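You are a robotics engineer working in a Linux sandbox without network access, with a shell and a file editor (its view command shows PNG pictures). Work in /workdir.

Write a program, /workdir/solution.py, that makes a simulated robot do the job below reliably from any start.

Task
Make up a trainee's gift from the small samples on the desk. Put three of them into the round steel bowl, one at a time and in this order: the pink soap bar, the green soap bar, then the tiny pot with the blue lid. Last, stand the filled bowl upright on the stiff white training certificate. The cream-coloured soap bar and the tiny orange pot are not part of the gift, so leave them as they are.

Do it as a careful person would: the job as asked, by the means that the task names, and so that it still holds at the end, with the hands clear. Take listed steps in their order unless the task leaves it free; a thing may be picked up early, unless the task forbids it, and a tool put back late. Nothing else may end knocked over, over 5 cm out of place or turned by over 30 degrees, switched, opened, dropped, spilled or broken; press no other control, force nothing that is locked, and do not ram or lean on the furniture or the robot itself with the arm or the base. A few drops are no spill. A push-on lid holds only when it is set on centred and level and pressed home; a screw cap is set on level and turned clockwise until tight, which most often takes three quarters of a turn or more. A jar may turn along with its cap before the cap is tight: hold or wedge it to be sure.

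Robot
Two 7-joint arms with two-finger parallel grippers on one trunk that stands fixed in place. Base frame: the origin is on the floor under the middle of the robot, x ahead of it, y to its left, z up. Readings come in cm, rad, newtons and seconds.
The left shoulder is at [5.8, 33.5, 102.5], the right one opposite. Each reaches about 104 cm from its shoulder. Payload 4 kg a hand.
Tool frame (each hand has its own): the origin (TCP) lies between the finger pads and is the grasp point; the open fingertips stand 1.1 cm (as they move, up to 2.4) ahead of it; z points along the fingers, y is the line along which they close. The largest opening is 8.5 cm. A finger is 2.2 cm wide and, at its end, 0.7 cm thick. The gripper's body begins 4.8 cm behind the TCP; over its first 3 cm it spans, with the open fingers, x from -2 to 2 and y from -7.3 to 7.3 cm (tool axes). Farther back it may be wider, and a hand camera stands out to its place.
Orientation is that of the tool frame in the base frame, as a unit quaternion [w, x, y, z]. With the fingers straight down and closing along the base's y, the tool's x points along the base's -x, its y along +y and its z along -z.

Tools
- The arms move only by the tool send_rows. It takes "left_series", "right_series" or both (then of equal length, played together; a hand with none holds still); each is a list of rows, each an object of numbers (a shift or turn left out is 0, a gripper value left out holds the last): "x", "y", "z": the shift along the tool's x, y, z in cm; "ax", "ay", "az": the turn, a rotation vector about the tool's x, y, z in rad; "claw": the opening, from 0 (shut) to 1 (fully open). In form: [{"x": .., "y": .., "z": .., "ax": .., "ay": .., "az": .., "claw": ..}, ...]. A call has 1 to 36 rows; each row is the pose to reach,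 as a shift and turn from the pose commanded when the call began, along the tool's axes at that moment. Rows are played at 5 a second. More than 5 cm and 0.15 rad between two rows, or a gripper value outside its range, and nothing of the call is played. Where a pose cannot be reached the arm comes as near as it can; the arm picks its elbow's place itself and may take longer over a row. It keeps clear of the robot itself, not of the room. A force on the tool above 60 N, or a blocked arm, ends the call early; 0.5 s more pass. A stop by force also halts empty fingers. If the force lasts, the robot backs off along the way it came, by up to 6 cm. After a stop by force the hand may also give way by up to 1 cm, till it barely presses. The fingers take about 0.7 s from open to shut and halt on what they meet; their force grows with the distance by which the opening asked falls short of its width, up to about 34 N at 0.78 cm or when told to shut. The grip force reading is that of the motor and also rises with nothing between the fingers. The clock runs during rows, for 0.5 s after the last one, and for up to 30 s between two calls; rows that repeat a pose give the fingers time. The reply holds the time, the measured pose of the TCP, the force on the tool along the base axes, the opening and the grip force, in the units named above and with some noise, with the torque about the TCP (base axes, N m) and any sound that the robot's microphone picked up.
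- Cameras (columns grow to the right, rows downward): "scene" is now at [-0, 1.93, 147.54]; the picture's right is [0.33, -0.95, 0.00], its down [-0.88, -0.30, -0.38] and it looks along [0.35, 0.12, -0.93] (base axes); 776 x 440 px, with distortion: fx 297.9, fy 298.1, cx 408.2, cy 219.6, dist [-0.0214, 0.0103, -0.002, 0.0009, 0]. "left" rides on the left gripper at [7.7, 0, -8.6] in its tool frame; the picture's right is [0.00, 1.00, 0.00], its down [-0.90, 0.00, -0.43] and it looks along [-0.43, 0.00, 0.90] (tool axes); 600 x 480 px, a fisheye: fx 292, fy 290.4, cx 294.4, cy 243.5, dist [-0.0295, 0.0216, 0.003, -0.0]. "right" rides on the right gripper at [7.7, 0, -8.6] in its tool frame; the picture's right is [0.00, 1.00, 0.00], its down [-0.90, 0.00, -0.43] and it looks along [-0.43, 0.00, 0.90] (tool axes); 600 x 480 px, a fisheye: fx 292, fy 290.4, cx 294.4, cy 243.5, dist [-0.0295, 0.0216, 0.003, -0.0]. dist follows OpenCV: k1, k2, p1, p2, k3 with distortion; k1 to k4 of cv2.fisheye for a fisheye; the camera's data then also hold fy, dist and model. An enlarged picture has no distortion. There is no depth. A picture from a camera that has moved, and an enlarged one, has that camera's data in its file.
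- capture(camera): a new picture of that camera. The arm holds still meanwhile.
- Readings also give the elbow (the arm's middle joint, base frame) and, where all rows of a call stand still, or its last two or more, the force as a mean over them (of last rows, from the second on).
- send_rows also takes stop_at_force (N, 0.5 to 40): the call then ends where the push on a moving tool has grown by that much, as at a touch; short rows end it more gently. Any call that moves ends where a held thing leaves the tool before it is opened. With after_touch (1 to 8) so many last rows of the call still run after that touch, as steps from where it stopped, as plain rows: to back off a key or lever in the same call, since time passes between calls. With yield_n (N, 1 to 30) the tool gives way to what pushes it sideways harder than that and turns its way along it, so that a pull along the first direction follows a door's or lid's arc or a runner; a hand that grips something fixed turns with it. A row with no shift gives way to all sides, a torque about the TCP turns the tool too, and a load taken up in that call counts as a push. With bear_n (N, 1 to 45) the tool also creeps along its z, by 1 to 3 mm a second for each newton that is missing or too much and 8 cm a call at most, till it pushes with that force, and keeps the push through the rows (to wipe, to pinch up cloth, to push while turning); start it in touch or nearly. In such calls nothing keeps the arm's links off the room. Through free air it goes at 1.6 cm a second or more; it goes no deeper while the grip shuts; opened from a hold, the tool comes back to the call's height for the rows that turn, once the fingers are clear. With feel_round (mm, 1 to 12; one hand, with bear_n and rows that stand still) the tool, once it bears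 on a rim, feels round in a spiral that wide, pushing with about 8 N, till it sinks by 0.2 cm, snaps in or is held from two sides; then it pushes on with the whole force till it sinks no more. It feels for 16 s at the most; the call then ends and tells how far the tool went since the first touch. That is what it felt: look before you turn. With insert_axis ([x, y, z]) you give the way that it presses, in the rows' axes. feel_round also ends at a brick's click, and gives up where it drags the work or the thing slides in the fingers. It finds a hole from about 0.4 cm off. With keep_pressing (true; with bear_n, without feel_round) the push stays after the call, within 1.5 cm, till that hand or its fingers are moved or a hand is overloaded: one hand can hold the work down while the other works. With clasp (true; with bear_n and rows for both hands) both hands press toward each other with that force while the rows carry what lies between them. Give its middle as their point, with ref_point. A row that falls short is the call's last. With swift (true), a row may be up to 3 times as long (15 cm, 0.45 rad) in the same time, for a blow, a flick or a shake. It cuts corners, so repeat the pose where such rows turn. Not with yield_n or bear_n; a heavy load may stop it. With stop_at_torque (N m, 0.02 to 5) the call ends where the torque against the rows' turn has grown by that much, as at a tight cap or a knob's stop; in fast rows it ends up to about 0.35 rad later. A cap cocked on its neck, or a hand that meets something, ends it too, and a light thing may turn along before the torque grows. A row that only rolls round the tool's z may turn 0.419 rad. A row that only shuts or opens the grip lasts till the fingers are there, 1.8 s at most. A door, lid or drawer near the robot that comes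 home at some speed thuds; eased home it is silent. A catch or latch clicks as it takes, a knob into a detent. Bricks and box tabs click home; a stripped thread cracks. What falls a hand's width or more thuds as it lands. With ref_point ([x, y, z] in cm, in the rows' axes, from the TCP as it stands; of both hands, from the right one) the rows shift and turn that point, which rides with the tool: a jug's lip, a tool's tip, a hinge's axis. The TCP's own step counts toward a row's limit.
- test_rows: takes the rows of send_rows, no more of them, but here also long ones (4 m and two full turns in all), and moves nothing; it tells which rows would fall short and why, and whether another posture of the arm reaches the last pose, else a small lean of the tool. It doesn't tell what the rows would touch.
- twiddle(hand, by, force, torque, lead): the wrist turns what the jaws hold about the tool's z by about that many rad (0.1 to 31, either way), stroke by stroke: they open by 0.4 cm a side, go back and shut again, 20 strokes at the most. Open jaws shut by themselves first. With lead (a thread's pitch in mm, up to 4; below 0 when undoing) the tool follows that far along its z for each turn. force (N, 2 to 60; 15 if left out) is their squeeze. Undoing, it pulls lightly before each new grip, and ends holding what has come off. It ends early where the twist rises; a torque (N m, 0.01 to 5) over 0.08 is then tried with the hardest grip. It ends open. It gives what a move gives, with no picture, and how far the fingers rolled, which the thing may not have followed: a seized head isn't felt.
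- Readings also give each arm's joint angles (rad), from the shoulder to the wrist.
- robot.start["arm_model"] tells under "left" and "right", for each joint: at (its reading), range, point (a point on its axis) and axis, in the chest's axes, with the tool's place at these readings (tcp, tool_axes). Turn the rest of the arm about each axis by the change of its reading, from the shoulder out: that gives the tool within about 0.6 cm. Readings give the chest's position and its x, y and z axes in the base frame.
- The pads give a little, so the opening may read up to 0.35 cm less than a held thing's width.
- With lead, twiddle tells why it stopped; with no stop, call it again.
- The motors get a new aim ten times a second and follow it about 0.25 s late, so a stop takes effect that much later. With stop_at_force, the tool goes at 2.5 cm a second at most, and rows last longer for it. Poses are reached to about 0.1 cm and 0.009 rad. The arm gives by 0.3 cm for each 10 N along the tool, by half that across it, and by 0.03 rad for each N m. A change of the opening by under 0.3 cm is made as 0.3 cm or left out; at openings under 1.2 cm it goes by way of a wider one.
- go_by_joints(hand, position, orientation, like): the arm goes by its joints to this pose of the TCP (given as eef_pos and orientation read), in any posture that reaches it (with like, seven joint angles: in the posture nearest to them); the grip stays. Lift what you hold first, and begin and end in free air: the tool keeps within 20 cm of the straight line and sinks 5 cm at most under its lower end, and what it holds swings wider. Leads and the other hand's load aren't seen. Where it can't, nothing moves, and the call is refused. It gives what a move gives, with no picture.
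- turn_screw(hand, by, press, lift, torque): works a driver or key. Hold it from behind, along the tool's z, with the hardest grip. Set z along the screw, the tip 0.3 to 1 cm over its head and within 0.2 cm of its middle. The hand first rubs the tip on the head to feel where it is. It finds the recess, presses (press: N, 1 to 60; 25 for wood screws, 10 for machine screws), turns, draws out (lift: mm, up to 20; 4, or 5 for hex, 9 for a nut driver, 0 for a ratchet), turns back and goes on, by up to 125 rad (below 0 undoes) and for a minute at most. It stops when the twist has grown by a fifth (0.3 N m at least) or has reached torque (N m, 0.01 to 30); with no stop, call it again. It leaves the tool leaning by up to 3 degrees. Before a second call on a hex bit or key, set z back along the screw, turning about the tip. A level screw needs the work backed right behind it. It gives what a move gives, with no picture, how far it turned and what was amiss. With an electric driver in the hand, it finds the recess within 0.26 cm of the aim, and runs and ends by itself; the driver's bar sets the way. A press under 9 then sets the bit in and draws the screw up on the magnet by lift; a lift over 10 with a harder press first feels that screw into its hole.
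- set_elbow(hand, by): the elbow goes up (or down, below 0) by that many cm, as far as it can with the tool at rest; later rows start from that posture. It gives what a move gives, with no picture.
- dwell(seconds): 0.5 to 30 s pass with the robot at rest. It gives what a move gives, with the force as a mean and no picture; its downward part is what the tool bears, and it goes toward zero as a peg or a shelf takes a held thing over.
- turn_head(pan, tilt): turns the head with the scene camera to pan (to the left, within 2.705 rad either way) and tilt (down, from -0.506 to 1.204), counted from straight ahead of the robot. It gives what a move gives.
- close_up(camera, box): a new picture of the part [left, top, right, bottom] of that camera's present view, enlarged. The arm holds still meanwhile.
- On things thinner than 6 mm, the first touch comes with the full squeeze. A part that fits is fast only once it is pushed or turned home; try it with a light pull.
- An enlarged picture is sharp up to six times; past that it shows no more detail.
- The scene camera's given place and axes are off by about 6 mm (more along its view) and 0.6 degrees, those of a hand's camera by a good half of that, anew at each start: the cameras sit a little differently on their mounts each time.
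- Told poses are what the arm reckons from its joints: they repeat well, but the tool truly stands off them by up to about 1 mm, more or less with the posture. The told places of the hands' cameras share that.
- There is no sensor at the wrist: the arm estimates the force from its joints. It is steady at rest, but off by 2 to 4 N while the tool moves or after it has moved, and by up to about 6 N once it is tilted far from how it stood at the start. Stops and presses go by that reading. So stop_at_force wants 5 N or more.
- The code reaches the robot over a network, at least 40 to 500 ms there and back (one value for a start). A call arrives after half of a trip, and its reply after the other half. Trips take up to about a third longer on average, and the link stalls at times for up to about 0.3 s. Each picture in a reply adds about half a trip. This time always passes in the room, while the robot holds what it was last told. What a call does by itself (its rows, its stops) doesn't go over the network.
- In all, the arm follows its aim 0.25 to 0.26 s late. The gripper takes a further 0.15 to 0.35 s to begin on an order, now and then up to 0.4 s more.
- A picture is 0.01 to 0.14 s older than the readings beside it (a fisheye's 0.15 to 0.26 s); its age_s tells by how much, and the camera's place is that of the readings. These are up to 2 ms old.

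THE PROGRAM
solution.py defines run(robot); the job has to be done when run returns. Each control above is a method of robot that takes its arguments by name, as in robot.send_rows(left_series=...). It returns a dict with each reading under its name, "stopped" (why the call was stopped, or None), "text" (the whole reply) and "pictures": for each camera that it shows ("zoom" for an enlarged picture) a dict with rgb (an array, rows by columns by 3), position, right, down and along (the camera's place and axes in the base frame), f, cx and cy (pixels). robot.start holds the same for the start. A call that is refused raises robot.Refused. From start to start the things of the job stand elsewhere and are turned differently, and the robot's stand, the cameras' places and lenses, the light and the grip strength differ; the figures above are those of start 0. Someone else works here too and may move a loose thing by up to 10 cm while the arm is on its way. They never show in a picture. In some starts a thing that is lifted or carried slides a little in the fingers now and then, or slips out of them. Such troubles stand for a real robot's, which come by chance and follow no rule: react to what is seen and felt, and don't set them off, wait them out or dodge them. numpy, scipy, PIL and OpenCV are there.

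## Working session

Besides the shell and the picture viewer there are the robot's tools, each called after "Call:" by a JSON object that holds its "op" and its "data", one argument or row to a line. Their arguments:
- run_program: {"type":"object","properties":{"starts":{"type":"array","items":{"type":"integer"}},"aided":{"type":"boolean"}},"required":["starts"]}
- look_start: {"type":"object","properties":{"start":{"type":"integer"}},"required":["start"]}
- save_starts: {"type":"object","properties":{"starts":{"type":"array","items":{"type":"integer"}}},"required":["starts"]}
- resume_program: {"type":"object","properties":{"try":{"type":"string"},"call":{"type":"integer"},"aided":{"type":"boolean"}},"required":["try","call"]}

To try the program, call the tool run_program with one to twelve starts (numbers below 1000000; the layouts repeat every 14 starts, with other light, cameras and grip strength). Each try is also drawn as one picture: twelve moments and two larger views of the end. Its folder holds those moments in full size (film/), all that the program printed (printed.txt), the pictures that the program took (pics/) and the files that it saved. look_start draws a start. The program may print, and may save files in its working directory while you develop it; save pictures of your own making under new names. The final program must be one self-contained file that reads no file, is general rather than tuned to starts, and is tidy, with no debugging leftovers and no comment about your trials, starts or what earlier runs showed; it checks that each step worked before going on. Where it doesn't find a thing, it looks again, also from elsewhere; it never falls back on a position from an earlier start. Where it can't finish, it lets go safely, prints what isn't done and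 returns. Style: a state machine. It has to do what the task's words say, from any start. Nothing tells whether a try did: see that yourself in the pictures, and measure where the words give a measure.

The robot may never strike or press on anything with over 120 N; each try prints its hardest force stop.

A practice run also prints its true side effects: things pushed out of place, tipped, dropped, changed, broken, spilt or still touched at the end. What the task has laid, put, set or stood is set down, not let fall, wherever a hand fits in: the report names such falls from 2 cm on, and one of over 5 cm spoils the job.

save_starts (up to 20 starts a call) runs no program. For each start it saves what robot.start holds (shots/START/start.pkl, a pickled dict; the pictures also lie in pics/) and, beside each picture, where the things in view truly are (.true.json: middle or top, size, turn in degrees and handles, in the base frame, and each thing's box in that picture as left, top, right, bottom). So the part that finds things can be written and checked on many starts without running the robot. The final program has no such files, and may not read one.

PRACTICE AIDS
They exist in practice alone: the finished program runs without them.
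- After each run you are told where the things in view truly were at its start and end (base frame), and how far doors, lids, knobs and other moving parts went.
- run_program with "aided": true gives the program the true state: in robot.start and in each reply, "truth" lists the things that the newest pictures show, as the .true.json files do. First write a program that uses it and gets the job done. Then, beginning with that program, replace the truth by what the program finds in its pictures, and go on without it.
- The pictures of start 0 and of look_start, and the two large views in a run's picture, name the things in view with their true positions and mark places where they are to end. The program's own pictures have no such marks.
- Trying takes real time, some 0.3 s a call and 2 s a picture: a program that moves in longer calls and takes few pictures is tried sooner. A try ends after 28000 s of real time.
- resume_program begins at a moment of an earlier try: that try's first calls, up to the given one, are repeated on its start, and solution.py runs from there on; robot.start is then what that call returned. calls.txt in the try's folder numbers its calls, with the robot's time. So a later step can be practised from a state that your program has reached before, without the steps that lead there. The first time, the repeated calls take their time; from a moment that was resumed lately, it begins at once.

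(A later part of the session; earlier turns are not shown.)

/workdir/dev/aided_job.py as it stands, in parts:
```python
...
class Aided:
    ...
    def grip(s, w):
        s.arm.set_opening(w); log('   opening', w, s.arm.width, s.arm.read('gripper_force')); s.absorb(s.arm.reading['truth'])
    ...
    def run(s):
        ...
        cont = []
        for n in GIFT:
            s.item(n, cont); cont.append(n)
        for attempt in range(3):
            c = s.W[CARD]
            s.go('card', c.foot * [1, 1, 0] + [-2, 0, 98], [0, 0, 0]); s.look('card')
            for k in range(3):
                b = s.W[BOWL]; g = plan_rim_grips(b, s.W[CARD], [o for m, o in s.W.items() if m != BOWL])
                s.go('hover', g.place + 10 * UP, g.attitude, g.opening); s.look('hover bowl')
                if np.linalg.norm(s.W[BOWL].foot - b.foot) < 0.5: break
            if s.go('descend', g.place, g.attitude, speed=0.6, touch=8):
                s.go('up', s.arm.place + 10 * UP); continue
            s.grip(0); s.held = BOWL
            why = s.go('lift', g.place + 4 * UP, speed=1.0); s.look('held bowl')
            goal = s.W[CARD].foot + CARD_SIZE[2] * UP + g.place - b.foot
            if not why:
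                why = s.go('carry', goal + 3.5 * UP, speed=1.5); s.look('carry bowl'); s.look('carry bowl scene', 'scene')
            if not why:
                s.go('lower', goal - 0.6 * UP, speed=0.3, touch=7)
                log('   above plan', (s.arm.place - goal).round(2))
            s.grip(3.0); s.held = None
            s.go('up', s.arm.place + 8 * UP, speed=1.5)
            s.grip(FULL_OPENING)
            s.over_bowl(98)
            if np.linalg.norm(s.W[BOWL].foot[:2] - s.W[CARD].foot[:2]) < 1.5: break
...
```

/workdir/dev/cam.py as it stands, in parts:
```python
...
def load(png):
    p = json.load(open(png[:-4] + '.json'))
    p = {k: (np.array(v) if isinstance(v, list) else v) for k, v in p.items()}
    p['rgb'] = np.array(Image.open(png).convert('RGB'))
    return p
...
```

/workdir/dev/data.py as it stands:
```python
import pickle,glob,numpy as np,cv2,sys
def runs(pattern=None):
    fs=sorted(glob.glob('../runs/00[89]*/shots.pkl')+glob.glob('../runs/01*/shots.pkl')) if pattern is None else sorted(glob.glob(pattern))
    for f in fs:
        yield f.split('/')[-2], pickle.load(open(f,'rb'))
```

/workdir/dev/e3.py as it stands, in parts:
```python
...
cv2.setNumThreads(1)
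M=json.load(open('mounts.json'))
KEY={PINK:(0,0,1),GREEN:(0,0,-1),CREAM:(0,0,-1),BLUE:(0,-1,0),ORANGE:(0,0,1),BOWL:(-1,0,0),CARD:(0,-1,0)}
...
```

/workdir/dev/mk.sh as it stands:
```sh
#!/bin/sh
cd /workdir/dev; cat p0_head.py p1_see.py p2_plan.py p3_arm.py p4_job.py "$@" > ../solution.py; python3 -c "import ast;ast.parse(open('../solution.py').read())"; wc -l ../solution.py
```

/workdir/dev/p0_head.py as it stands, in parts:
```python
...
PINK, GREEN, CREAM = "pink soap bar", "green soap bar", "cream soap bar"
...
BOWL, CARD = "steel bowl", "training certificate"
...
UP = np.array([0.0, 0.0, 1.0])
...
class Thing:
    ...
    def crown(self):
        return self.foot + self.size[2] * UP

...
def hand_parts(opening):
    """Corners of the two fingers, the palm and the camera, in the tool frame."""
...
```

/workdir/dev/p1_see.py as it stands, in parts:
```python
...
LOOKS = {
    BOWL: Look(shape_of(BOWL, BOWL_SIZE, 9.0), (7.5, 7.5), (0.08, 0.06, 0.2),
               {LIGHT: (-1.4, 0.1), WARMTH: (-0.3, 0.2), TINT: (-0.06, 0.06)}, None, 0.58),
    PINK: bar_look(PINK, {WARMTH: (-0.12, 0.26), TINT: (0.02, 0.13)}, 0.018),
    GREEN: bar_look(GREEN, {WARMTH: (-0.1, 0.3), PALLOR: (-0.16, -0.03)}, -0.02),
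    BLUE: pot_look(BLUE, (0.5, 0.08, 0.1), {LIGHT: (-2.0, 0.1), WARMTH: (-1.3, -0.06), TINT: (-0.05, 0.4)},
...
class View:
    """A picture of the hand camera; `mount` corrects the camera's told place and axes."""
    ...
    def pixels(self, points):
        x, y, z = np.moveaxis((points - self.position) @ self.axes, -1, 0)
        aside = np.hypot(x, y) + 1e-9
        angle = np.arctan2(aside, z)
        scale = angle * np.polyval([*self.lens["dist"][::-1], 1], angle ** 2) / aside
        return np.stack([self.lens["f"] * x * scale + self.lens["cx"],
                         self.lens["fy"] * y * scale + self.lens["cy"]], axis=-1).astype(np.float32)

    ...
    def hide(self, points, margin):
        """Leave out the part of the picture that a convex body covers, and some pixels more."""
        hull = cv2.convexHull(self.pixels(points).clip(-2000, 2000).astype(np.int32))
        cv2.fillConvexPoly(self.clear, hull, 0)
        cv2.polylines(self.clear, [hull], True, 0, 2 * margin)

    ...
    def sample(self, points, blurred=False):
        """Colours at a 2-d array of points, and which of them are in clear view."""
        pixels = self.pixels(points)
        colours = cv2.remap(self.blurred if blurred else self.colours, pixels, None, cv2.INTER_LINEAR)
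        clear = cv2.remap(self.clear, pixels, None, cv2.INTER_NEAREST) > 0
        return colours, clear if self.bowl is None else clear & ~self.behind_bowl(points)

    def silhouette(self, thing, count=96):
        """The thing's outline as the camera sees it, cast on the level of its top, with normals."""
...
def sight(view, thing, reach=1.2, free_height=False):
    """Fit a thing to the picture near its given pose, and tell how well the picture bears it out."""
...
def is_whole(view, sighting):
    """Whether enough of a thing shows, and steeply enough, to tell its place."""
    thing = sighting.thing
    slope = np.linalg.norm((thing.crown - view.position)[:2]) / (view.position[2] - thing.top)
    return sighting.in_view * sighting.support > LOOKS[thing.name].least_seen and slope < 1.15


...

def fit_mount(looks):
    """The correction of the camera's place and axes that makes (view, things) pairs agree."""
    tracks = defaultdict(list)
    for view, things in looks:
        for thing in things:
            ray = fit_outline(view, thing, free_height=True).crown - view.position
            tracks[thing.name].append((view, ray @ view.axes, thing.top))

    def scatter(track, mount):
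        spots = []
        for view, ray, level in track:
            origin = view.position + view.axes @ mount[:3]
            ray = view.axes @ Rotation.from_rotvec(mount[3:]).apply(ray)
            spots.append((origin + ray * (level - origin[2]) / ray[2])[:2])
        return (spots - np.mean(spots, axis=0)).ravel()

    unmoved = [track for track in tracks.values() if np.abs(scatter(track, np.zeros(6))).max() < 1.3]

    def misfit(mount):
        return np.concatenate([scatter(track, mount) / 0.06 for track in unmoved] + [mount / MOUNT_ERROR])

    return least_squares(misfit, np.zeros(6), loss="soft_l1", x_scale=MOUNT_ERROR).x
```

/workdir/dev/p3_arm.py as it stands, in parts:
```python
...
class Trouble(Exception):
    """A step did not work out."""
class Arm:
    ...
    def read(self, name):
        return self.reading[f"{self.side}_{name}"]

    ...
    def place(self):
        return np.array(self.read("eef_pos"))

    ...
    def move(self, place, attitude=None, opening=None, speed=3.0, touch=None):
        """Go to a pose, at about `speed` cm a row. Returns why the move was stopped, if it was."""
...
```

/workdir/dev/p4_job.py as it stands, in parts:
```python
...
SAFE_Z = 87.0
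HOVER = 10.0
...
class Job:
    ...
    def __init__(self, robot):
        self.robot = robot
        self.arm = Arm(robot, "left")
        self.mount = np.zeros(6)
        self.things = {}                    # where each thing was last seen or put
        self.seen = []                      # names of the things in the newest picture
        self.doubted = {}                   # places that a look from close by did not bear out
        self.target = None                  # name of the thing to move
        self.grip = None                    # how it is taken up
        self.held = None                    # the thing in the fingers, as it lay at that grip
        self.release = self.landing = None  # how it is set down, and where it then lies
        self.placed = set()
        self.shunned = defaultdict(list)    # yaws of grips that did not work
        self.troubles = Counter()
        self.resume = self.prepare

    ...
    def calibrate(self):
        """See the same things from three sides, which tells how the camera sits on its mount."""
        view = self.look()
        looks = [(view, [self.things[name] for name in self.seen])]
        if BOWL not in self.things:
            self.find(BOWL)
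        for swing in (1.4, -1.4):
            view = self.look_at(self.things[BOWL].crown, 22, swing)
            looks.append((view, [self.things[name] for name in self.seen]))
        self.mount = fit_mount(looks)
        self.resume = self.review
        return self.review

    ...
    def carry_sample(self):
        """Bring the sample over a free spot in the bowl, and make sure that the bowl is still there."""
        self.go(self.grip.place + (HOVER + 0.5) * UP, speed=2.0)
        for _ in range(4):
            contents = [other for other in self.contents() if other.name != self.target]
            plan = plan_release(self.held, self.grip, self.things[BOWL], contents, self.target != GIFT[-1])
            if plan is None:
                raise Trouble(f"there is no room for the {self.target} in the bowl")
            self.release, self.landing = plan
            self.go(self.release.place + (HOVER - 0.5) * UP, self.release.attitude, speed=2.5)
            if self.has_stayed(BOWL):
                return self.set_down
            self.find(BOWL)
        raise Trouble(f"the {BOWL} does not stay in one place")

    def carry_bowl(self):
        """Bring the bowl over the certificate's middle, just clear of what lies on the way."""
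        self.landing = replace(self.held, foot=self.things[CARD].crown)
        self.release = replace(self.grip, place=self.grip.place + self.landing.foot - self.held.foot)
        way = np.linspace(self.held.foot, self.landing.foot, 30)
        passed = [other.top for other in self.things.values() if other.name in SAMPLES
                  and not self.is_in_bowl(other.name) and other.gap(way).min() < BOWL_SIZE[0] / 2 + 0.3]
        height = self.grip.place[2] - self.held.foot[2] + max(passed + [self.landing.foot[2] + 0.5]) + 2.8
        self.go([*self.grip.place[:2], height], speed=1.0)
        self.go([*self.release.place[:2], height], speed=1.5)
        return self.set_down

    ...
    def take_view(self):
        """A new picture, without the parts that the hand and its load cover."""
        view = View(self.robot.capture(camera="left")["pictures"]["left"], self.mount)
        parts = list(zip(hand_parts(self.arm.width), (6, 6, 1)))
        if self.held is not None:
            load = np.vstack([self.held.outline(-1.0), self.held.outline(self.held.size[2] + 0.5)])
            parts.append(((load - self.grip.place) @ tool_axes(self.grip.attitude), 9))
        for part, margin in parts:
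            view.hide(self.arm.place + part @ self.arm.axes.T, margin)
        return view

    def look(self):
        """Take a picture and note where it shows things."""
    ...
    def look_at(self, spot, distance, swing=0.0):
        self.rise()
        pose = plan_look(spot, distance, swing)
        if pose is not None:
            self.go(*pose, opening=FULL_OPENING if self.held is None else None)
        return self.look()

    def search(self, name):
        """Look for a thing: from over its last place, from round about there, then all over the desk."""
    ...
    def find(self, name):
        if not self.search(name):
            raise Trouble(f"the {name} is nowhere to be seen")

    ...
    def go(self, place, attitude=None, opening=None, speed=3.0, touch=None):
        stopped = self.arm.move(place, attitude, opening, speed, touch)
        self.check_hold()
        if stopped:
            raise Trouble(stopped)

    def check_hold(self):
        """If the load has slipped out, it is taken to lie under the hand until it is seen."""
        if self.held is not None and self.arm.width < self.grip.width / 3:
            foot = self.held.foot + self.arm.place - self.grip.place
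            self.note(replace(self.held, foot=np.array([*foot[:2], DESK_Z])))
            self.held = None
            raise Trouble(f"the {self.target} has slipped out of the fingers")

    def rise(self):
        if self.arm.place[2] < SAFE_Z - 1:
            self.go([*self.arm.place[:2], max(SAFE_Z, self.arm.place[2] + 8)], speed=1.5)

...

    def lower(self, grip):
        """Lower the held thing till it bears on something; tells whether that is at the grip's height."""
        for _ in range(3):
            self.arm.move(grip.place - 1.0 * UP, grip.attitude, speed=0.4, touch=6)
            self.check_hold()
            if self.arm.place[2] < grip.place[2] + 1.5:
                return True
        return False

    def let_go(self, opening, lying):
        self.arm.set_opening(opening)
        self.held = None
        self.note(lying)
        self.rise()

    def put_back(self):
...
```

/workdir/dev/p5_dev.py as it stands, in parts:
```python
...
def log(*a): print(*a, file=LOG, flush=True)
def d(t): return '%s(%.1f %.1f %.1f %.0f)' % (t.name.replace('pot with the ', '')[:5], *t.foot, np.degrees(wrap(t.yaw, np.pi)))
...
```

View /workdir/runs/011_start0/film.png

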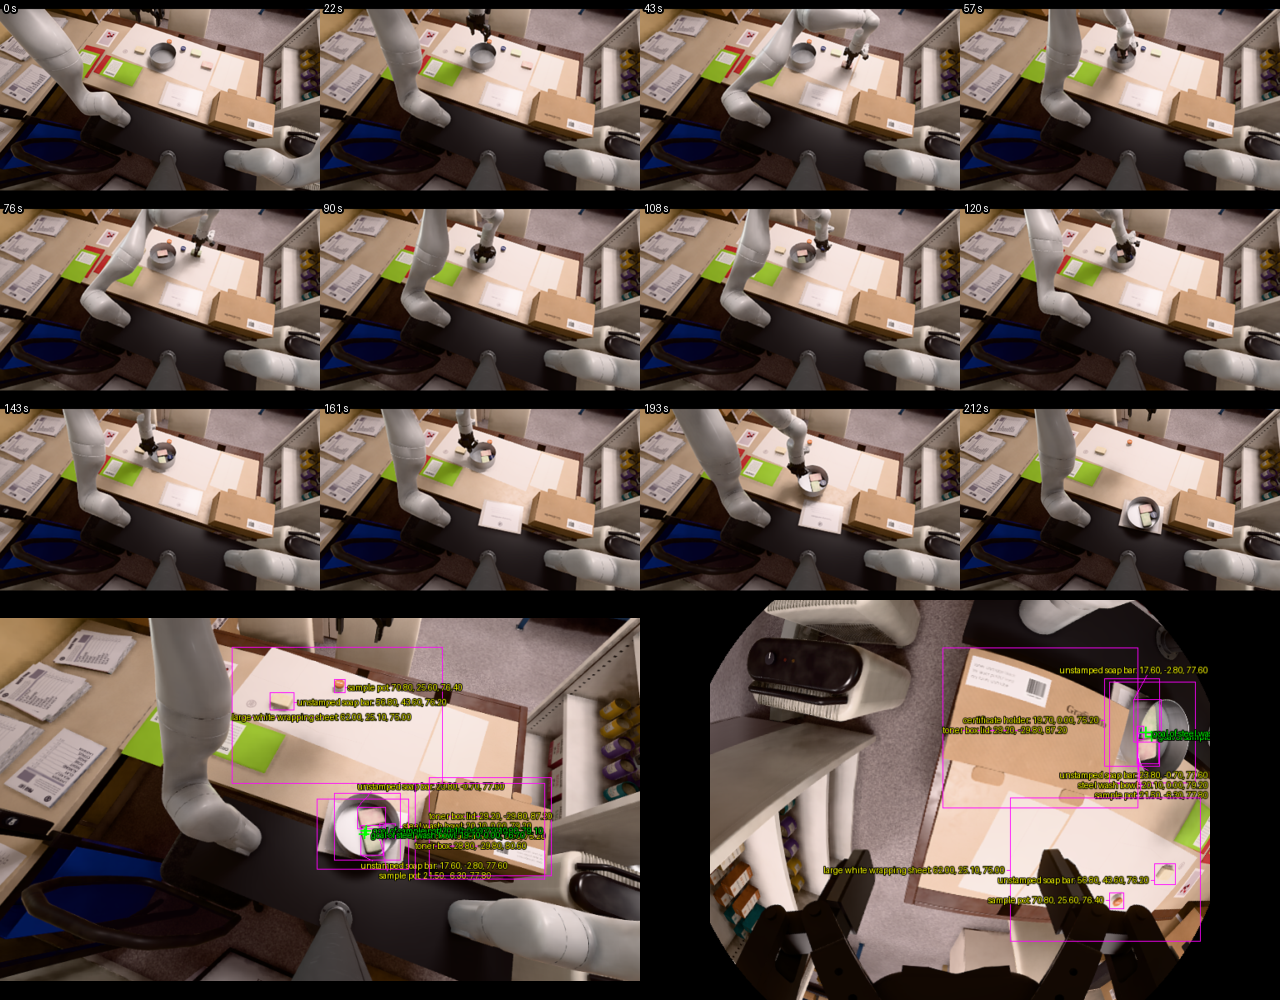

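```bash
cd /workdir/runs/011_start0; sed -n 55,75p calls.txt | cut -c1-200; cp /workdir/solution.py /workdir/dev/last_full.py; cat > /workdir/solution.py <<'EOF'
def run(robot):
    def show(r):
        print(r['time'], r['left_eef_pos'], r['left_orientation'], r['left_contact_force'], r['left_ft_torque'], r['left_grip_width'], r['left_gripper_force'])
        for t in r['truth']:
            if 'bowl' in t['name'] or 'cert' in t['name']: print('  ', t['name'], t['centre'], t['tilt'], t['foot_top_z'])
    show(robot.start)
    robot.capture(camera='scene'); show(robot.dwell(seconds=1))
    robot.capture(camera='left')
EOF
```

```text
55 127.5 s send_rows
56 127.6 s capture
57 130.6 s send_rows
58 130.7 s capture
59 134.4 s send_rows
60 134.6 s capture
61 136.4 s send_rows
62 141.3 s send_rows
63 141.4 s capture
64 143.3 s send_rows
65 144.9 s send_rows
66 150.1 s send_rows
67 151.3 s send_rows
68 152.3 s send_rows
69 153.4 s send_rows
70 155.4 s send_rows
71 158.4 s send_rows
72 160.5 s send_rows
73 161.6 s send_rows
74 162.7 s send_rows
75 164.6 s send_rows
```

Call:
{"op": "resume_program", "data": {
  "try": "011_start0",
  "call": 65,
  "aided": true
}}

```text
start 0: the program ran to its end; ended at 147 s after 3 calls; force stops 0; side effects: wash bowl is still touched; picture: runs/012_start0/film.png
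truly, at the start (base frame, cm): unstamped soap bar middle [60.0, -6.0, 76.2], turned 90.0 degrees; steel wash bowl middle [55.0, 25.0, 78.8], turned 90.0 degrees; unstamped soap bar middle [68.0, 4.0, 76.2], turned 90.0 degrees; sample pot middle [68.0, 14.0, 76.4], turned 90.0 degrees; certificate holder middle [30.8, 3.9, 75.2], turned 91.0 degrees; toner box lid middle [29.2, -29.8, 87.2], turned to 4.6 degrees (shut 0.0, open 130.0); large white wrapping sheet middle [62.2, 25.5, 75.0], its own corners [[76.6, -13.0, 75.0], [83.6, 60.6, 75.0], [47.8, 64.1, 75.1], [40.7, -9.6, 75.0]], 100% lying open; unstamped soap bar middle [57.0, 44.0, 76.2], turned 90.0 degrees; sample pot middle [71.0, 26.0, 76.4], turned 90.0 degrees; green folder middle [36.2, 49.5, 75.5], its own corners [[43.9, 36.2, 75.3], [44.8, 62.2, 75.5], [28.4, 62.8, 75.5], [27.5, 36.8, 75.4]], 100% lying open; toner box middle [28.8, -29.8, 80.6], turned 92.0 degrees; new toner cartridge middle [28.8, -29.8, 79.4], turned 92.0 degrees; red board folder middle [36.6, 54.5, 75.2], turned 87.0 degrees
truly, at the end (base frame, cm): unstamped soap bar middle [58.5, 27.6, 77.6], turned 122.0 degrees; steel wash bowl middle [55.5, 25.5, 79.2], turned 92.0 degrees; unstamped soap bar middle [51.8, 24.9, 77.6], turned -148.0 degrees; sample pot middle [56.5, 20.8, 77.5], turned 26.0 degrees; certificate holder middle [30.8, 3.9, 75.2], turned 91.0 degrees; unstamped soap bar middle [57.0, 44.0, 76.2], turned 90.0 degrees; large white wrapping sheet middle [62.2, 25.5, 75.0], its own corners [[76.6, -13.0, 75.0], [83.6, 60.6, 75.0], [47.8, 64.1, 75.1], [40.7, -9.6, 75.0]], 100% lying open; sample pot middle [71.0, 26.0, 76.4], turned 90.0 degrees; green folder middle [36.2, 49.5, 75.5], its own corners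 [[43.9, 36.2, 75.3], [44.8, 62.2, 75.5], [28.4, 62.8, 75.5], [27.5, 36.8, 75.4]], 100% lying open; red board folder middle [36.6, 54.5, 75.2], turned 87.0 degrees; toner box lid middle [29.2, -29.8, 87.2], turned to 4.6 degrees (shut 0.0, open 130.0); toner box middle [28.8, -29.8, 80.6], turned 92.0 degrees; product photo middle [61.0, 74.8, 75.0], its own corners [[52.5, 69.1, 75.0], [69.5, 69.1, 75.0], [69.5, 80.6, 75.1], [52.5, 80.6, 75.0]], 100% lying open
truly, parts that move: toner box lid turns from 0 (shut) to 130 (open) degrees: 4.6 at the start, 4.6 to 4.6 on the way, 4.6 at the end
144.9 [52.93, 33.5, 85.29] [0.002, 0.992, 0.13, 0.001] [0.8, 0.1, -3.6] [-0.12, 0.0, -0.02] 0.29 29.7
   steel wash bowl [55.5, 25.5, 79.2] 3 [74.9, 83.5]
   certificate holder [30.8, 3.9, 75.2] 0 [75.0, 75.5]
146.7 [52.93, 33.5, 85.29] [0.002, 0.992, 0.13, 0.002] [0.7, 0.1, -3.6] [-0.14, -0.01, -0.02] 0.29 29.4
   steel wash bowl [55.5, 25.5, 79.2] 3 [74.9, 83.6]
   certificate holder [30.8, 3.9, 75.2] 0 [75.0, 75.5]
```

```bash
cd /workdir/dev; ls ../runs/012_start0/pics; cat > e1.py <<'EOF'
from data import *
import time,json
np.set_printoptions(precision=2,suppress=True,linewidth=200)
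exec(open('p0_head.py').read()+open('p1_see.py').read())
cv2.setNumThreads(1)
M=json.load(open('mounts.json'))
def true_thing(n,t):
    return replace(LOOKS[n].shape,foot=np.array([*t['centre'][:2],t['foot_top_z'][0]]),yaw=np.radians(t['yaw']))
def mkview(s,mount=np.zeros(6)):
    v=View(s['pic'],mount)
    for part,m in zip(hand_parts(s['width']),(6,6,1)): v.hide(part@s['axes'].T+s['place'],m)
    return v
def draw(v,t,im,c):
    r,_=v.silhouette(t); 
    for p in v.pixels(r): cv2.circle(im,(int(round(p[0])),int(round(p[1]))),1,c,-1)
def loadpic(f):
    j=json.load(open(f[:-4]+'.json')); j={k:(np.array(v) if isinstance(v,list) else v) for k,v in j.items()}
    j['rgb']=cv2.imread(f)[...,::-1].copy(); return j
def fixlabels(name,S):
    for s in S:
        if s['pic']['model']!='fisheye' or PINK not in s['truth']: continue
        T=s['truth']
        if T[PINK]['centre'][2]>76.8 and T[GREEN]['centre'][2]>76.8 and s['held'] in (None,BOWL):
            v=View(s['pic'],np.zeros(6)); a=[v.sample(true_thing(n,T[n]).crown[None,None],True)[0][0,0,2] for n in(PINK,GREEN)]
            if a[0]<a[1]-0.06: T[PINK],T[GREEN]=T[GREEN],T[PINK]
EOF
cat > e10.py <<'EOF'
from e1 import *
def test(tag,v,b):
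    out=[]
    for sl in np.arange(0,3.6,.5):
        t=replace(b,foot=b.foot-sl*UP); r=sight(v,t,0.6); out.append('%.2f'%r.support)
    r=sight(v,replace(b,foot=b.foot-.5*UP),1.2,True)
    print(tag,*out,'| free v%.2f s%.2f'%(r.in_view,r.support),r.thing.foot-b.foot)
ims=[]
for name,S in runs('../runs/0[01][089]*/shots.pkl'):
    if name not in M: continue
    for i,s in enumerate(S):
        if s['tag'] in('held bowl','carry bowl') and s['width']>.1:
            j=max(k for k in range(i) if S[k]['tag']=='hover bowl'); b=true_thing(BOWL,S[j]['truth'][BOWL])
            b=replace(b,foot=b.foot+s['place']-S[j]['place']+10*UP); v=mkview(s,np.array(M[name]))
            test(name[4:]+' '+s['tag'][:4]+' true %.1f'%(s['truth'][BOWL]['centre'][2]-3.75-b.foot[2]),v,b)
            if name=='009_start0' and not ims: im=s['pic']['rgb'].copy(); draw(v,b,im,(255,0,0)); ims.append(im)
f=sorted(glob.glob('../runs/012_start0/pics/*left.png'))[-1]
s=dict(pic=loadpic(f),place=np.array([52.93,33.5,85.29]),axes=Rotation.from_quat([0.992,0.13,0.001,0.002]).as_matrix(),width=.29)
v=mkview(s,np.array(M['009_start0'])); b=replace(LOOKS[BOWL].shape,foot=np.array([55.1,25.1,78.8])); test('slid',v,b)
im=s['pic']['rgb'].copy(); draw(v,b,im,(255,0,0)); ims.append(im)
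cv2.imwrite('../tmp_hang.png',np.hstack(ims)[...,::-1])
EOF
python3 e10.py
```

```text
087_scene.json
087_scene.png
089_left.json
089_left.png
start1 held true -0.6 0.65 0.64 0.95 0.79 0.34 0.33 0.32 0.43 | free v0.65 s0.95 [ 0.07 -0.31 -1.19]
start1 carr true -0.7 0.61 0.78 0.95 0.89 0.55 0.34 0.42 0.32 | free v0.69 s0.95 [ 0.43 -0.3  -1.13]
start0 held true -0.6 0.80 0.65 0.94 0.68 0.52 0.44 0.30 0.49 | free v0.52 s0.92 [-0.2  -0.36 -1.06]
start0 carr true -0.6 0.61 0.77 0.92 0.58 0.52 0.39 0.39 0.40 | free v0.50 s0.92 [-0.26 -0.28 -0.81]
start2 held true -0.4 0.50 0.84 0.79 0.64 0.43 0.46 0.50 0.53 | free v0.56 s0.93 [ 0.74  0.39 -0.85]
start2 carr true -0.4 0.60 0.94 0.72 0.39 0.44 0.43 0.49 0.54 | free v0.51 s0.94 [ 0.69  0.47 -0.52]
start3 held true -0.6 0.65 0.65 0.85 0.65 0.46 0.48 0.47 0.43 | free v0.46 s0.82 [ 0.32  0.4  -0.96]
start3 carr true -0.5 0.61 0.73 0.73 0.45 0.43 0.43 0.41 0.41 | free v0.48 s0.83 [-0.33  0.02 -0.86]
start4 held true -0.5 0.75 0.65 0.92 0.86 0.27 0.29 0.32 0.32 | free v0.54 s0.92 [-0.94 -0.53 -1.18]
start4 carr true -0.4 0.62 0.90 0.92 0.54 0.27 0.22 0.29 0.37 | free v0.55 s0.92 [-1.04 -0.32 -0.85]
start5 held true -0.8 0.69 0.67 0.70 0.84 0.41 0.43 0.39 0.37 | free v0.56 s0.94 [ 0.36 -0.35 -1.3 ]
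start5 carr true -0.7 0.67 0.73 0.94 0.59 0.37 0.40 0.40 0.40 | free v0.55 s0.94 [ 0.23 -0.21 -0.91]
start6 held true -0.3 0.68 0.89 0.92 0.55 0.44 0.44 0.40 0.66 | free v0.44 s0.93 [ 0.03 -0.17 -0.37]
start6 carr true -0.4 0.71 0.93 0.79 0.41 0.47 0.42 0.32 0.59 | free v0.47 s0.93 [ 0.01 -0.13 -0.55]
start7 held true -0.6 0.70 0.58 0.92 0.65 0.49 0.47 0.44 0.44 | free v0.53 s0.92 [ 0.22  0.1  -0.96]
start7 carr true -0.6 0.60 0.75 0.92 0.54 0.47 0.47 0.43 0.40 | free v0.52 s0.92 [ 0.1   0.11 -0.75]
start10 held true -0.4 0.79 0.74 0.89 0.52 0.30 0.37 0.37 0.39 | free v0.50 s0.94 [ 0.26 -0.53 -0.85]
start10 carr true -0.3 0.79 0.94 0.81 0.46 0.50 0.30 0.36 0.38 | free v0.50 s0.94 [ 0.28 -0.42 -0.6 ]
start11 held true -0.4 0.60 0.64 0.92 0.55 0.56 0.49 0.32 0.35 | free v0.52 s0.92 [-0.26 -0.36 -1.  ]
start11 held true -0.2 0.73 0.92 0.87 0.53 0.34 0.37 0.33 0.40 | free v0.53 s0.92 [-0.51 -0.52 -0.86]
start11 carr true -0.2 0.62 0.94 0.92 0.51 0.41 0.39 0.34 0.44 | free v0.53 s0.92 [-0.55 -0.4  -0.67]
start12 held true -0.5 0.79 0.79 0.96 0.55 0.53 0.48 0.45 0.33 | free v0.47 s0.96 [-0.12 -0.1  -1.04]
start12 carr true -1.1 0.60 0.59 0.94 0.88 0.63 0.51 0.45 0.42 | free v0.52 s0.96 [ 0.45  0.18 -1.27]
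start13 held true -0.4 0.69 0.62 0.94 0.75 0.38 0.31 0.29 0.27 | free v0.56 s0.94 [-0.91 -0.48 -1.14]
start13 carr true -0.4 0.70 0.68 0.94 0.67 0.39 0.32 0.35 0.48 | free v0.55 s0.94 [-1.02 -0.43 -0.92]
start8 held true -0.3 0.68 0.73 0.83 0.41 0.43 0.44 0.48 0.55 | free v0.47 s0.93 [ 0.86  0.15 -0.88]
start8 carr true -0.3 0.61 0.82 0.68 0.38 0.40 0.49 0.44 0.40 | free v0.50 s0.92 [ 0.6   0.36 -0.75]
start9 held true -0.4 0.77 0.64 0.90 0.48 0.49 0.51 0.55 0.68 | free v0.51 s0.94 [ 0.28 -0.35 -0.75]
start9 carr true -0.3 0.64 0.94 0.90 0.51 0.47 0.41 0.44 0.55 | free v0.51 s0.94 [ 0.24 -0.38 -0.66]
slid 0.45 0.55 0.50 0.43 0.43 0.51 0.76 0.84 | free v0.52 s0.56 [ 0.08 -0.08 -0.74]
```

View /workdir/tmp_hang.png

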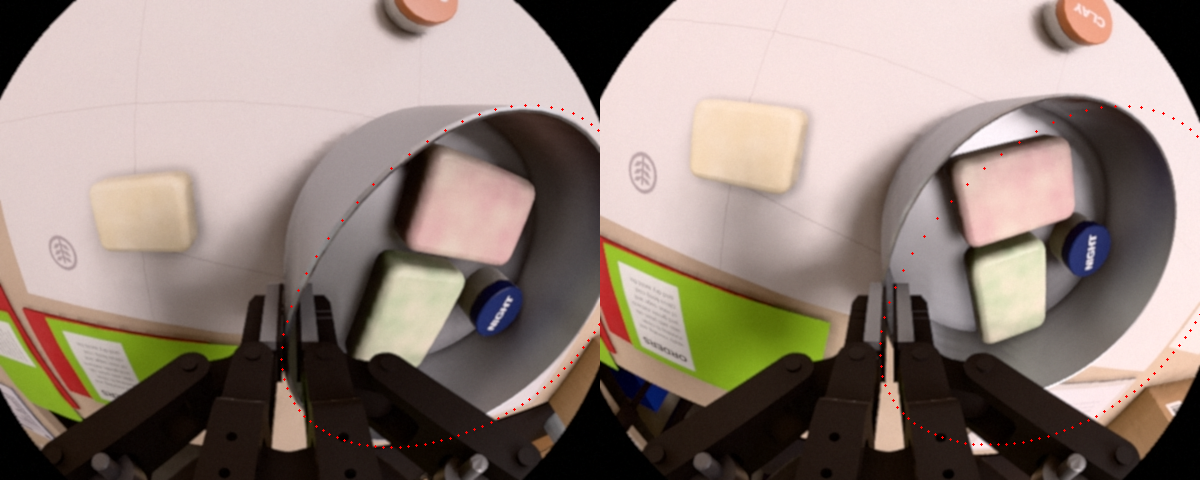

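```bash
cd /workdir/dev; python3 - <<'EOF'
s=open('p1_see.py').read()
a=s.index('def fit_mount'); b=s.index('    def scatter')
s=s[:a]+'''def measure_sag(view, bowl):
    """How far below its expected place a lifted bowl hangs."""
    fits = [sight(view, replace(bowl, foot=bowl.foot - drop * UP), free_height=True) for drop in (0.7, 2.0, 3.3)]
    return bowl.foot[2] - max(fits, key=lambda sighting: sighting.support).thing.foot[2]


def fit_mount(views, things):
    """The correction of the camera's place and axes that makes the views agree on the things."""
    tracks = defaultdict(list)
    for view, thing in product(views, things):
        sighting = sight(view, thing, free_height=True)
        if sighting.support > 0.9 and is_whole(view, sighting):
            ray = (sighting.thing.crown - view.position) @ view.axes
            tracks[thing.name].append((view, ray, thing.top))

'''+s[b:]
open('p1_see.py','w').write(s)

s=open('p4_job.py').read()
s=s.replace('''        view = self.look()
        looks = [(view, [self.things[name] for name in self.seen])]
        if BOWL not in self.things:
            self.find(BOWL)
        for swing in (1.4, -1.4):
            view = self.look_at(self.things[BOWL].crown, 22, swing)
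            looks.append((view, [self.things[name] for name in self.seen]))
        self.mount = fit_mount(looks)
''','''        views = [self.look()]
        if BOWL not in self.things:
            self.find(BOWL)
        views += [self.look_at(self.things[BOWL].crown, 22, swing) for swing in (1.4, -1.4)]
        self.mount = fit_mount(views, self.things.values())
''')
s=s.replace('''        self.go(self.grip.place + (HOVER + 0.5) * UP, speed=2.0)
''','''        self.carry_z = self.grip.place[2] + HOVER + 0.5
        self.go([*self.grip.place[:2], self.carry_z], speed=2.0)
''')
s=s.replace('''        height = self.grip.place[2] - self.held.foot[2] + max(passed + [self.landing.foot[2] + 0.5]) + 2.8
        self.go([*self.grip.place[:2], height], speed=1.0)
        self.go([*self.release.place[:2], height], speed=1.5)
''','''        lift = max([top + 2.5 for top in passed] + [self.things[CARD].top + 4.3]) - self.held.foot[2]
        self.carry_z = self.grip.place[2] + lift
        self.go([*self.grip.place[:2], self.carry_z], speed=1.0)
        if measure_sag(self.take_view(), replace(self.held, foot=self.held.foot + lift * UP)) > 2.0:
            raise Trouble(f"the {BOWL} has slid down in the fingers")
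        self.go([*self.release.place[:2], self.carry_z], speed=1.5)
''')
s=s.replace('''        self.release = self.landing = None''','''        self.carry_z = None                 # the height of the hand that carries it
        self.release = self.landing = None''')
s=s.replace('''        if self.held is not None:
            load =''','''        if self.held is not None and self.target != BOWL:
            load =''')
a=s.index('    def lower(self, grip)'); b=s.index('    def let_go')
s=s[:a]+'''    def lower(self, grip):
        """Lower the held thing till it bears on something; an early touch has to come twice.

        Tells whether the hand is then as low as the grip, but for what the thing may have slid.
        """
        height = np.inf
        for _ in range(4):
            self.arm.move(grip.place - 1.0 * UP, grip.attitude, speed=0.4, touch=6)
            self.check_hold()
            before, height = height, self.arm.place[2] - grip.place[2]
            if height < 1.0 or height > before - 0.3:
                break
        return height < (3.5 if self.target == BOWL else 2.0)

'''+s[b:]
s=s.replace('''        self.rise()
        self.go([*self.grip.place[:2], max(self.grip.place[2] + 4, SAFE_Z)], self.grip.attitude)
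''','''        self.go([*self.arm.place[:2], self.carry_z], speed=1.5)
        self.go([*self.grip.place[:2], self.carry_z], self.grip.attitude, speed=1.5)
''')
open('p4_job.py','w').write(s)
s=open('p5_dev.py').read()
s=s.replace("def run(robot):","""_sag = measure_sag
def measure_sag(*a):
    r = _sag(*a); log('  sag %.2f' % r); return r
def run(robot):""")
open('p5_dev.py','w').write(s)
s=open('e10.py').read()
a=s.index('    out=[]'); b=s.index('ims=[]')
s=s[:a]+"    print(tag,'%.1f'%measure_sag(v,b),end=' | ')\n"+s[b:]
open('e10.py','w').write(s)
EOF
python3 e10.py; ./mk.sh p5_dev.py
cat > rep.py <<'EOF'
import sys,glob,re
for f in sorted(sum([glob.glob('/workdir/runs/%s*/log.txt'%p) for p in sys.argv[1:]],[])):
    L=open(f).read().split('\n'); name=f.split('/')[-2]
    pics=sum(l.startswith('  pic') for l in L)
    print(name,'pics',pics,[l.strip() for l in L if l.startswith('  mount')],[l.strip() for l in L if l.startswith('  sag')])
    st=[re.search(r'(True|False) (\w\w).*view (\S+) sup (\S+)',l).groups() for l in L if l.startswith('  stayed')]
    print('    stayed',' '.join('%s%s %s/%s'%('' if a=='True' else 'NO-',b,c[1:] if c<'1' else 1,d[1:] if d<'1' else 1) for a,b,c,d in st))
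    cur=None; hs=[]
    for l in L:
        if l.startswith('=='): cur=l.split()[1]
        elif cur=='set_down' and l.startswith('  move') and re.search(r'w (\S+) stopped',l): hs.append('%.1f'%(float(re.search(r'off \[(.*?)\]',l).group(1).split()[2])-1))
        if l.startswith('TROUBLE'): print('    ',cur,l[:110])
    print('    touch',*hs)
EOF
```

```text
start1 held true -0.6 1.2 | start1 carr true -0.7 1.1 | start0 held true -0.6 1.1 | start0 carr true -0.6 0.8 | start2 held true -0.4 0.9 | start2 carr true -0.4 0.7 | start3 held true -0.6 1.0 | start3 carr true -0.5 0.8 | start4 held true -0.5 1.3 | start4 carr true -0.4 0.9 | start5 held true -0.8 1.3 | start5 carr true -0.7 1.1 | start6 held true -0.3 0.4 | start6 carr true -0.4 0.5 | start7 held true -0.6 0.9 | start7 carr true -0.6 1.0 | start10 held true -0.4 0.8 | start10 carr true -0.3 0.6 | start11 held true -0.4 1.0 | start11 held true -0.2 0.9 | start11 carr true -0.2 0.7 | start12 held true -0.5 1.0 | start12 carr true -1.1 1.2 | start13 held true -0.4 1.1 | start13 carr true -0.4 0.9 | start8 held true -0.3 0.9 | start8 carr true -0.3 0.8 | start9 held true -0.4 0.8 | start9 carr true -0.3 0.7 | slid 4.0 | 1063 ../solution.py
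```

Call:
{"op": "run_program", "data": {
  "starts": [14,15,16,17]
}}

```text
start 14: the program ran to its end; ended at 166 s after 75 calls; force stops 0; side effects: none; picture: runs/013_start14/film.png
truly, at the start (base frame, cm): unstamped soap bar middle [60.0, -6.0, 76.2], turned 90.0 degrees; steel wash bowl middle [55.0, 25.0, 78.8], turned 90.0 degrees; unstamped soap bar middle [68.0, 4.0, 76.2], turned 90.0 degrees; sample pot middle [68.0, 14.0, 76.4], turned 90.0 degrees; certificate holder middle [30.8, 3.9, 75.2], turned 91.0 degrees; unstamped soap bar middle [57.0, 44.0, 76.2], turned 90.0 degrees; toner box lid middle [29.2, -29.8, 87.2], turned to 4.6 degrees (shut 0.0, open 130.0); large white wrapping sheet middle [62.2, 25.5, 75.0], its own corners [[76.6, -13.1, 75.0], [83.7, 60.6, 75.0], [47.8, 64.1, 75.1], [40.7, -9.6, 75.0]], 100% lying open; green folder middle [36.2, 49.5, 75.5], its own corners [[43.9, 36.2, 75.3], [44.8, 62.2, 75.5], [28.5, 62.8, 75.5], [27.6, 36.8, 75.4]], 100% lying open; red board folder middle [36.6, 54.5, 75.2], turned 87.0 degrees; sample pot middle [71.0, 26.0, 76.4], turned 90.0 degrees; toner box middle [28.8, -29.8, 80.6], turned 92.0 degrees; new toner cartridge middle [28.8, -29.8, 79.4], turned 92.0 degrees
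truly, at the end (base frame, cm): unstamped soap bar middle [34.2, 3.3, 77.6], turned 80.0 degrees; steel wash bowl middle [30.7, 3.9, 79.3], turned 89.0 degrees; unstamped soap bar middle [27.6, 6.2, 77.6], turned 169.0 degrees; sample pot middle [28.0, -0.4, 77.8], turned -15.0 degrees; certificate holder middle [30.8, 3.7, 75.2], turned 91.0 degrees; toner box lid middle [29.2, -29.8, 87.2], turned to 4.6 degrees (shut 0.0, open 130.0); large white wrapping sheet middle [62.2, 25.5, 75.0], its own corners [[76.6, -13.1, 75.0], [83.7, 60.6, 75.0], [47.8, 64.1, 75.1], [40.7, -9.6, 75.0]], 100% lying open; sample pot middle [71.0, 26.0, 76.4], turned 90.0 degrees; toner box middle [28.8, -29.8, 80.6], turned 92.0 degrees; new toner cartridge middle [28.8, -29.8, 79.4], turned 92.0 degrees; unstamped soap bar middle [57.0, 44.0, 76.2], turned 90.0 degrees
truly, parts that move: toner box lid turns from 0 (shut) to 130 (open) degrees: 4.6 at the start, 4.6 to 4.6 on the way, 4.6 at the end
The gift is made up and stands on the certificate.

start 15: the program ran to its end; ended at 161 s after 77 calls; force stops 0; side effects: none; picture: runs/013_start15/film.png
truly, at the start (base frame, cm): unstamped soap bar middle [61.7, 1.9, 76.2], turned 19.0 degrees; steel wash bowl middle [60.0, 25.0, 78.8], turned 90.0 degrees; unstamped soap bar middle [73.0, 4.0, 76.2], turned 90.0 degrees; sample pot middle [73.0, 14.0, 76.4], turned 90.0 degrees; certificate holder middle [35.7, 16.2, 75.3], turned 166.0 degrees; toner box lid middle [34.2, -29.8, 87.2], turned to 4.6 degrees (shut 0.0, open 130.0); toner box middle [33.8, -29.8, 80.6], turned 92.0 degrees; new toner cartridge middle [33.8, -29.8, 79.4], turned 92.0 degrees; wrapping paper offcut middle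 [65.0, -21.2, 75.0], its own corners [[79.1, -31.1, 75.0], [80.7, -14.2, 75.0], [50.9, -11.3, 75.0], [49.3, -28.2, 75.0]], 100% lying open
truly, at the end (base frame, cm): unstamped soap bar middle [34.0, 18.8, 77.6], turned 37.0 degrees; steel wash bowl middle [36.2, 15.9, 79.3], turned 96.0 degrees; unstamped soap bar middle [37.7, 12.3, 77.6], turned 128.0 degrees; sample pot middle [41.3, 17.3, 77.8], turned 121.0 degrees; certificate holder middle [35.7, 16.1, 75.2], turned 166.0 degrees; toner box lid middle [34.2, -29.8, 87.2], turned to 4.6 degrees (shut 0.0, open 130.0); large white wrapping sheet middle [67.2, 25.5, 75.0], its own corners [[81.6, -13.0, 75.0], [88.7, 60.6, 75.0], [52.8, 64.1, 75.1], [45.7, -9.6, 75.0]], 100% lying open; toner box middle [33.8, -29.8, 80.6], turned 92.0 degrees; new toner cartridge middle [33.8, -29.8, 79.4], turned 92.0 degrees; sample pot middle [76.0, 26.0, 76.4], turned 90.0 degrees; unstamped soap bar middle [62.0, 44.0, 76.2], turned 90.0 degrees
truly, parts that move: toner box lid turns from 0 (shut) to 130 (open) degrees: 4.6 at the start, 4.6 to 4.6 on the way, 4.6 at the end
The gift is made up and stands on the certificate.

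start 16: the program ran to its end; ended at 160 s after 76 calls; force stops 0; side effects: none; picture: runs/013_start16/film.png
truly, at the start (base frame, cm): unstamped soap bar middle [56.6, 6.3, 76.2], turned 129.0 degrees; steel wash bowl middle [52.4, 28.1, 78.8], turned 86.0 degrees; unstamped soap bar middle [68.0, 9.0, 76.2], turned 90.0 degrees; sample pot middle [68.0, 19.0, 76.4], turned 90.0 degrees; certificate holder middle [32.8, 22.5, 75.2], turned -94.0 degrees; toner box lid middle [29.2, -24.8, 87.2], turned to 4.6 degrees (shut 0.0, open 130.0); unstamped soap bar middle [57.0, 49.0, 76.2], turned 90.0 degrees; green folder middle [36.2, 54.5, 75.5], its own corners [[43.9, 41.2, 75.3], [44.8, 67.2, 75.5], [28.4, 67.8, 75.5], [27.5, 41.8, 75.4]], 100% lying open; red board folder middle [36.6, 59.5, 75.2], turned 87.0 degrees; large white wrapping sheet middle [62.2, 30.5, 75.0], its own corners [[76.6, -8.0, 75.0], [83.6, 65.6, 75.0], [47.8, 69.1, 75.1], [40.7, -4.6, 75.0]], 100% lying open; toner box middle [28.8, -24.8, 80.6], turned 92.0 degrees; new toner cartridge middle [28.8, -24.8, 79.4], turned 92.0 degrees; sample pot middle [71.0, 31.0, 76.4], turned 90.0 degrees; wrapping paper offcut middle [60.0, -16.2, 75.0], its own corners [[74.1, -26.1, 75.0], [75.7, -9.1, 75.0], [45.9, -6.3, 75.0], [44.3, -23.2, 75.0]], 100% lying open
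truly, at the end (base frame, cm): unstamped soap bar middle [36.3, 25.8, 77.6], turned 140.0 degrees; steel wash bowl middle [33.7, 22.7, 79.3], turned 92.0 degrees; unstamped soap bar middle [32.4, 19.2, 77.6], turned -129.0 degrees; sample pot middle [38.7, 19.1, 77.8], turned 41.0 degrees; certificate holder middle [33.0, 22.3, 75.2], turned -94.0 degrees; toner box lid middle [29.2, -24.8, 87.2], turned to 4.6 degrees (shut 0.0, open 130.0); large white wrapping sheet middle [62.2, 30.5, 75.0], its own corners [[76.6, -8.0, 75.0], [83.6, 65.6, 75.0], [47.8, 69.1, 75.1], [40.7, -4.6, 75.0]], 100% lying open; sample pot middle [71.0, 31.0, 76.4], turned 90.0 degrees; toner box middle [28.8, -24.8, 80.6], turned 92.0 degrees; new toner cartridge middle [28.8, -24.8, 79.4], turned 92.0 degrees
truly, parts that move: toner box lid turns from 0 (shut) to 130 (open) degrees: 4.6 at the start, 4.6 to 4.6 on the way, 4.6 at the end
The gift is made up and stands on the certificate.

start 17: the program ran to its end; ended at 240 s after 117 calls; force stops 0; side effects: none; picture: runs/013_start17/film.png
truly, at the start (base frame, cm): unstamped soap bar middle [61.9, -1.7, 76.2], turned 178.0 degrees; steel wash bowl middle [60.0, 30.0, 78.8], turned 90.0 degrees; unstamped soap bar middle [73.0, 9.0, 76.2], turned 90.0 degrees; sample pot middle [73.0, 19.0, 76.4], turned 90.0 degrees; certificate holder middle [37.3, 16.4, 75.3], turned -81.0 degrees; toner box lid middle [34.2, -24.7, 87.2], turned to 4.6 degrees (shut 0.0, open 130.0); toner box middle [33.8, -24.8, 80.6], turned 92.0 degrees; green folder middle [41.2, 54.5, 75.5], its own corners [[48.9, 41.2, 75.3], [49.8, 67.2, 75.5], [33.4, 67.8, 75.5], [32.5, 41.8, 75.4]], 100% lying open;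 new toner cartridge middle [33.8, -24.8, 79.4], turned 92.0 degrees; large white wrapping sheet middle [67.2, 30.5, 75.0], its own corners [[81.6, -8.0, 75.0], [88.6, 65.6, 75.0], [52.8, 69.1, 75.1], [45.7, -4.6, 75.0]], 100% lying open; unstamped soap bar middle [62.0, 49.0, 76.2], turned 90.0 degrees; red board folder middle [41.6, 59.5, 75.2], turned 87.0 degrees; wrapping paper offcut middle [65.0, -16.2, 75.0], its own corners [[79.1, -26.1, 75.0], [80.7, -9.1, 75.0], [50.9, -6.3, 75.0], [49.3, -23.2, 75.0]], 100% lying open; sample pot middle [76.0, 31.0, 76.4], turned 90.0 degrees
truly, at the end (base frame, cm): unstamped soap bar middle [38.4, 17.1, 77.6], turned 134.0 degrees; steel wash bowl middle [36.6, 16.4, 79.3], turned 78.0 degrees; unstamped soap bar middle [40.2, 16.4, 80.0], turned -156.0 degrees; sample pot middle [34.1, 11.6, 77.8], turned -28.0 degrees; certificate holder middle [37.3, 16.3, 75.3], turned -81.0 degrees; toner box lid middle [34.2, -24.7, 87.2], turned to 4.6 degrees (shut 0.0, open 130.0); large white wrapping sheet middle [67.2, 30.5, 75.0], its own corners [[81.6, -8.0, 75.0], [88.6, 65.6, 75.0], [52.8, 69.1, 75.1], [45.7, -4.6, 75.0]], 100% lying open; toner box middle [33.8, -24.8, 80.6], turned 92.0 degrees; sample pot middle [76.0, 31.0, 76.4], turned 90.0 degrees; new toner cartridge middle [33.8, -24.8, 79.4], turned 92.0 degrees
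truly, parts that move: toner box lid turns from 0 (shut) to 130 (open) degrees: 4.6 at the start, 4.6 to 4.6 on the way, 4.6 at the end
carry_sample: stopped in row 9 (left hand): the held thing left the tool; the commanded pose is now the measured one
recover: the pink soap bar has slipped out of the fingers
carry_sample: stopped in row 7 (left hand): the held thing left the tool; the commanded pose is now the measured one
recover: the pink soap bar has slipped out of the fingers
carry_bowl: the steel bowl has slipped out of the fingers
The gift is made up and stands on the certificate.
```

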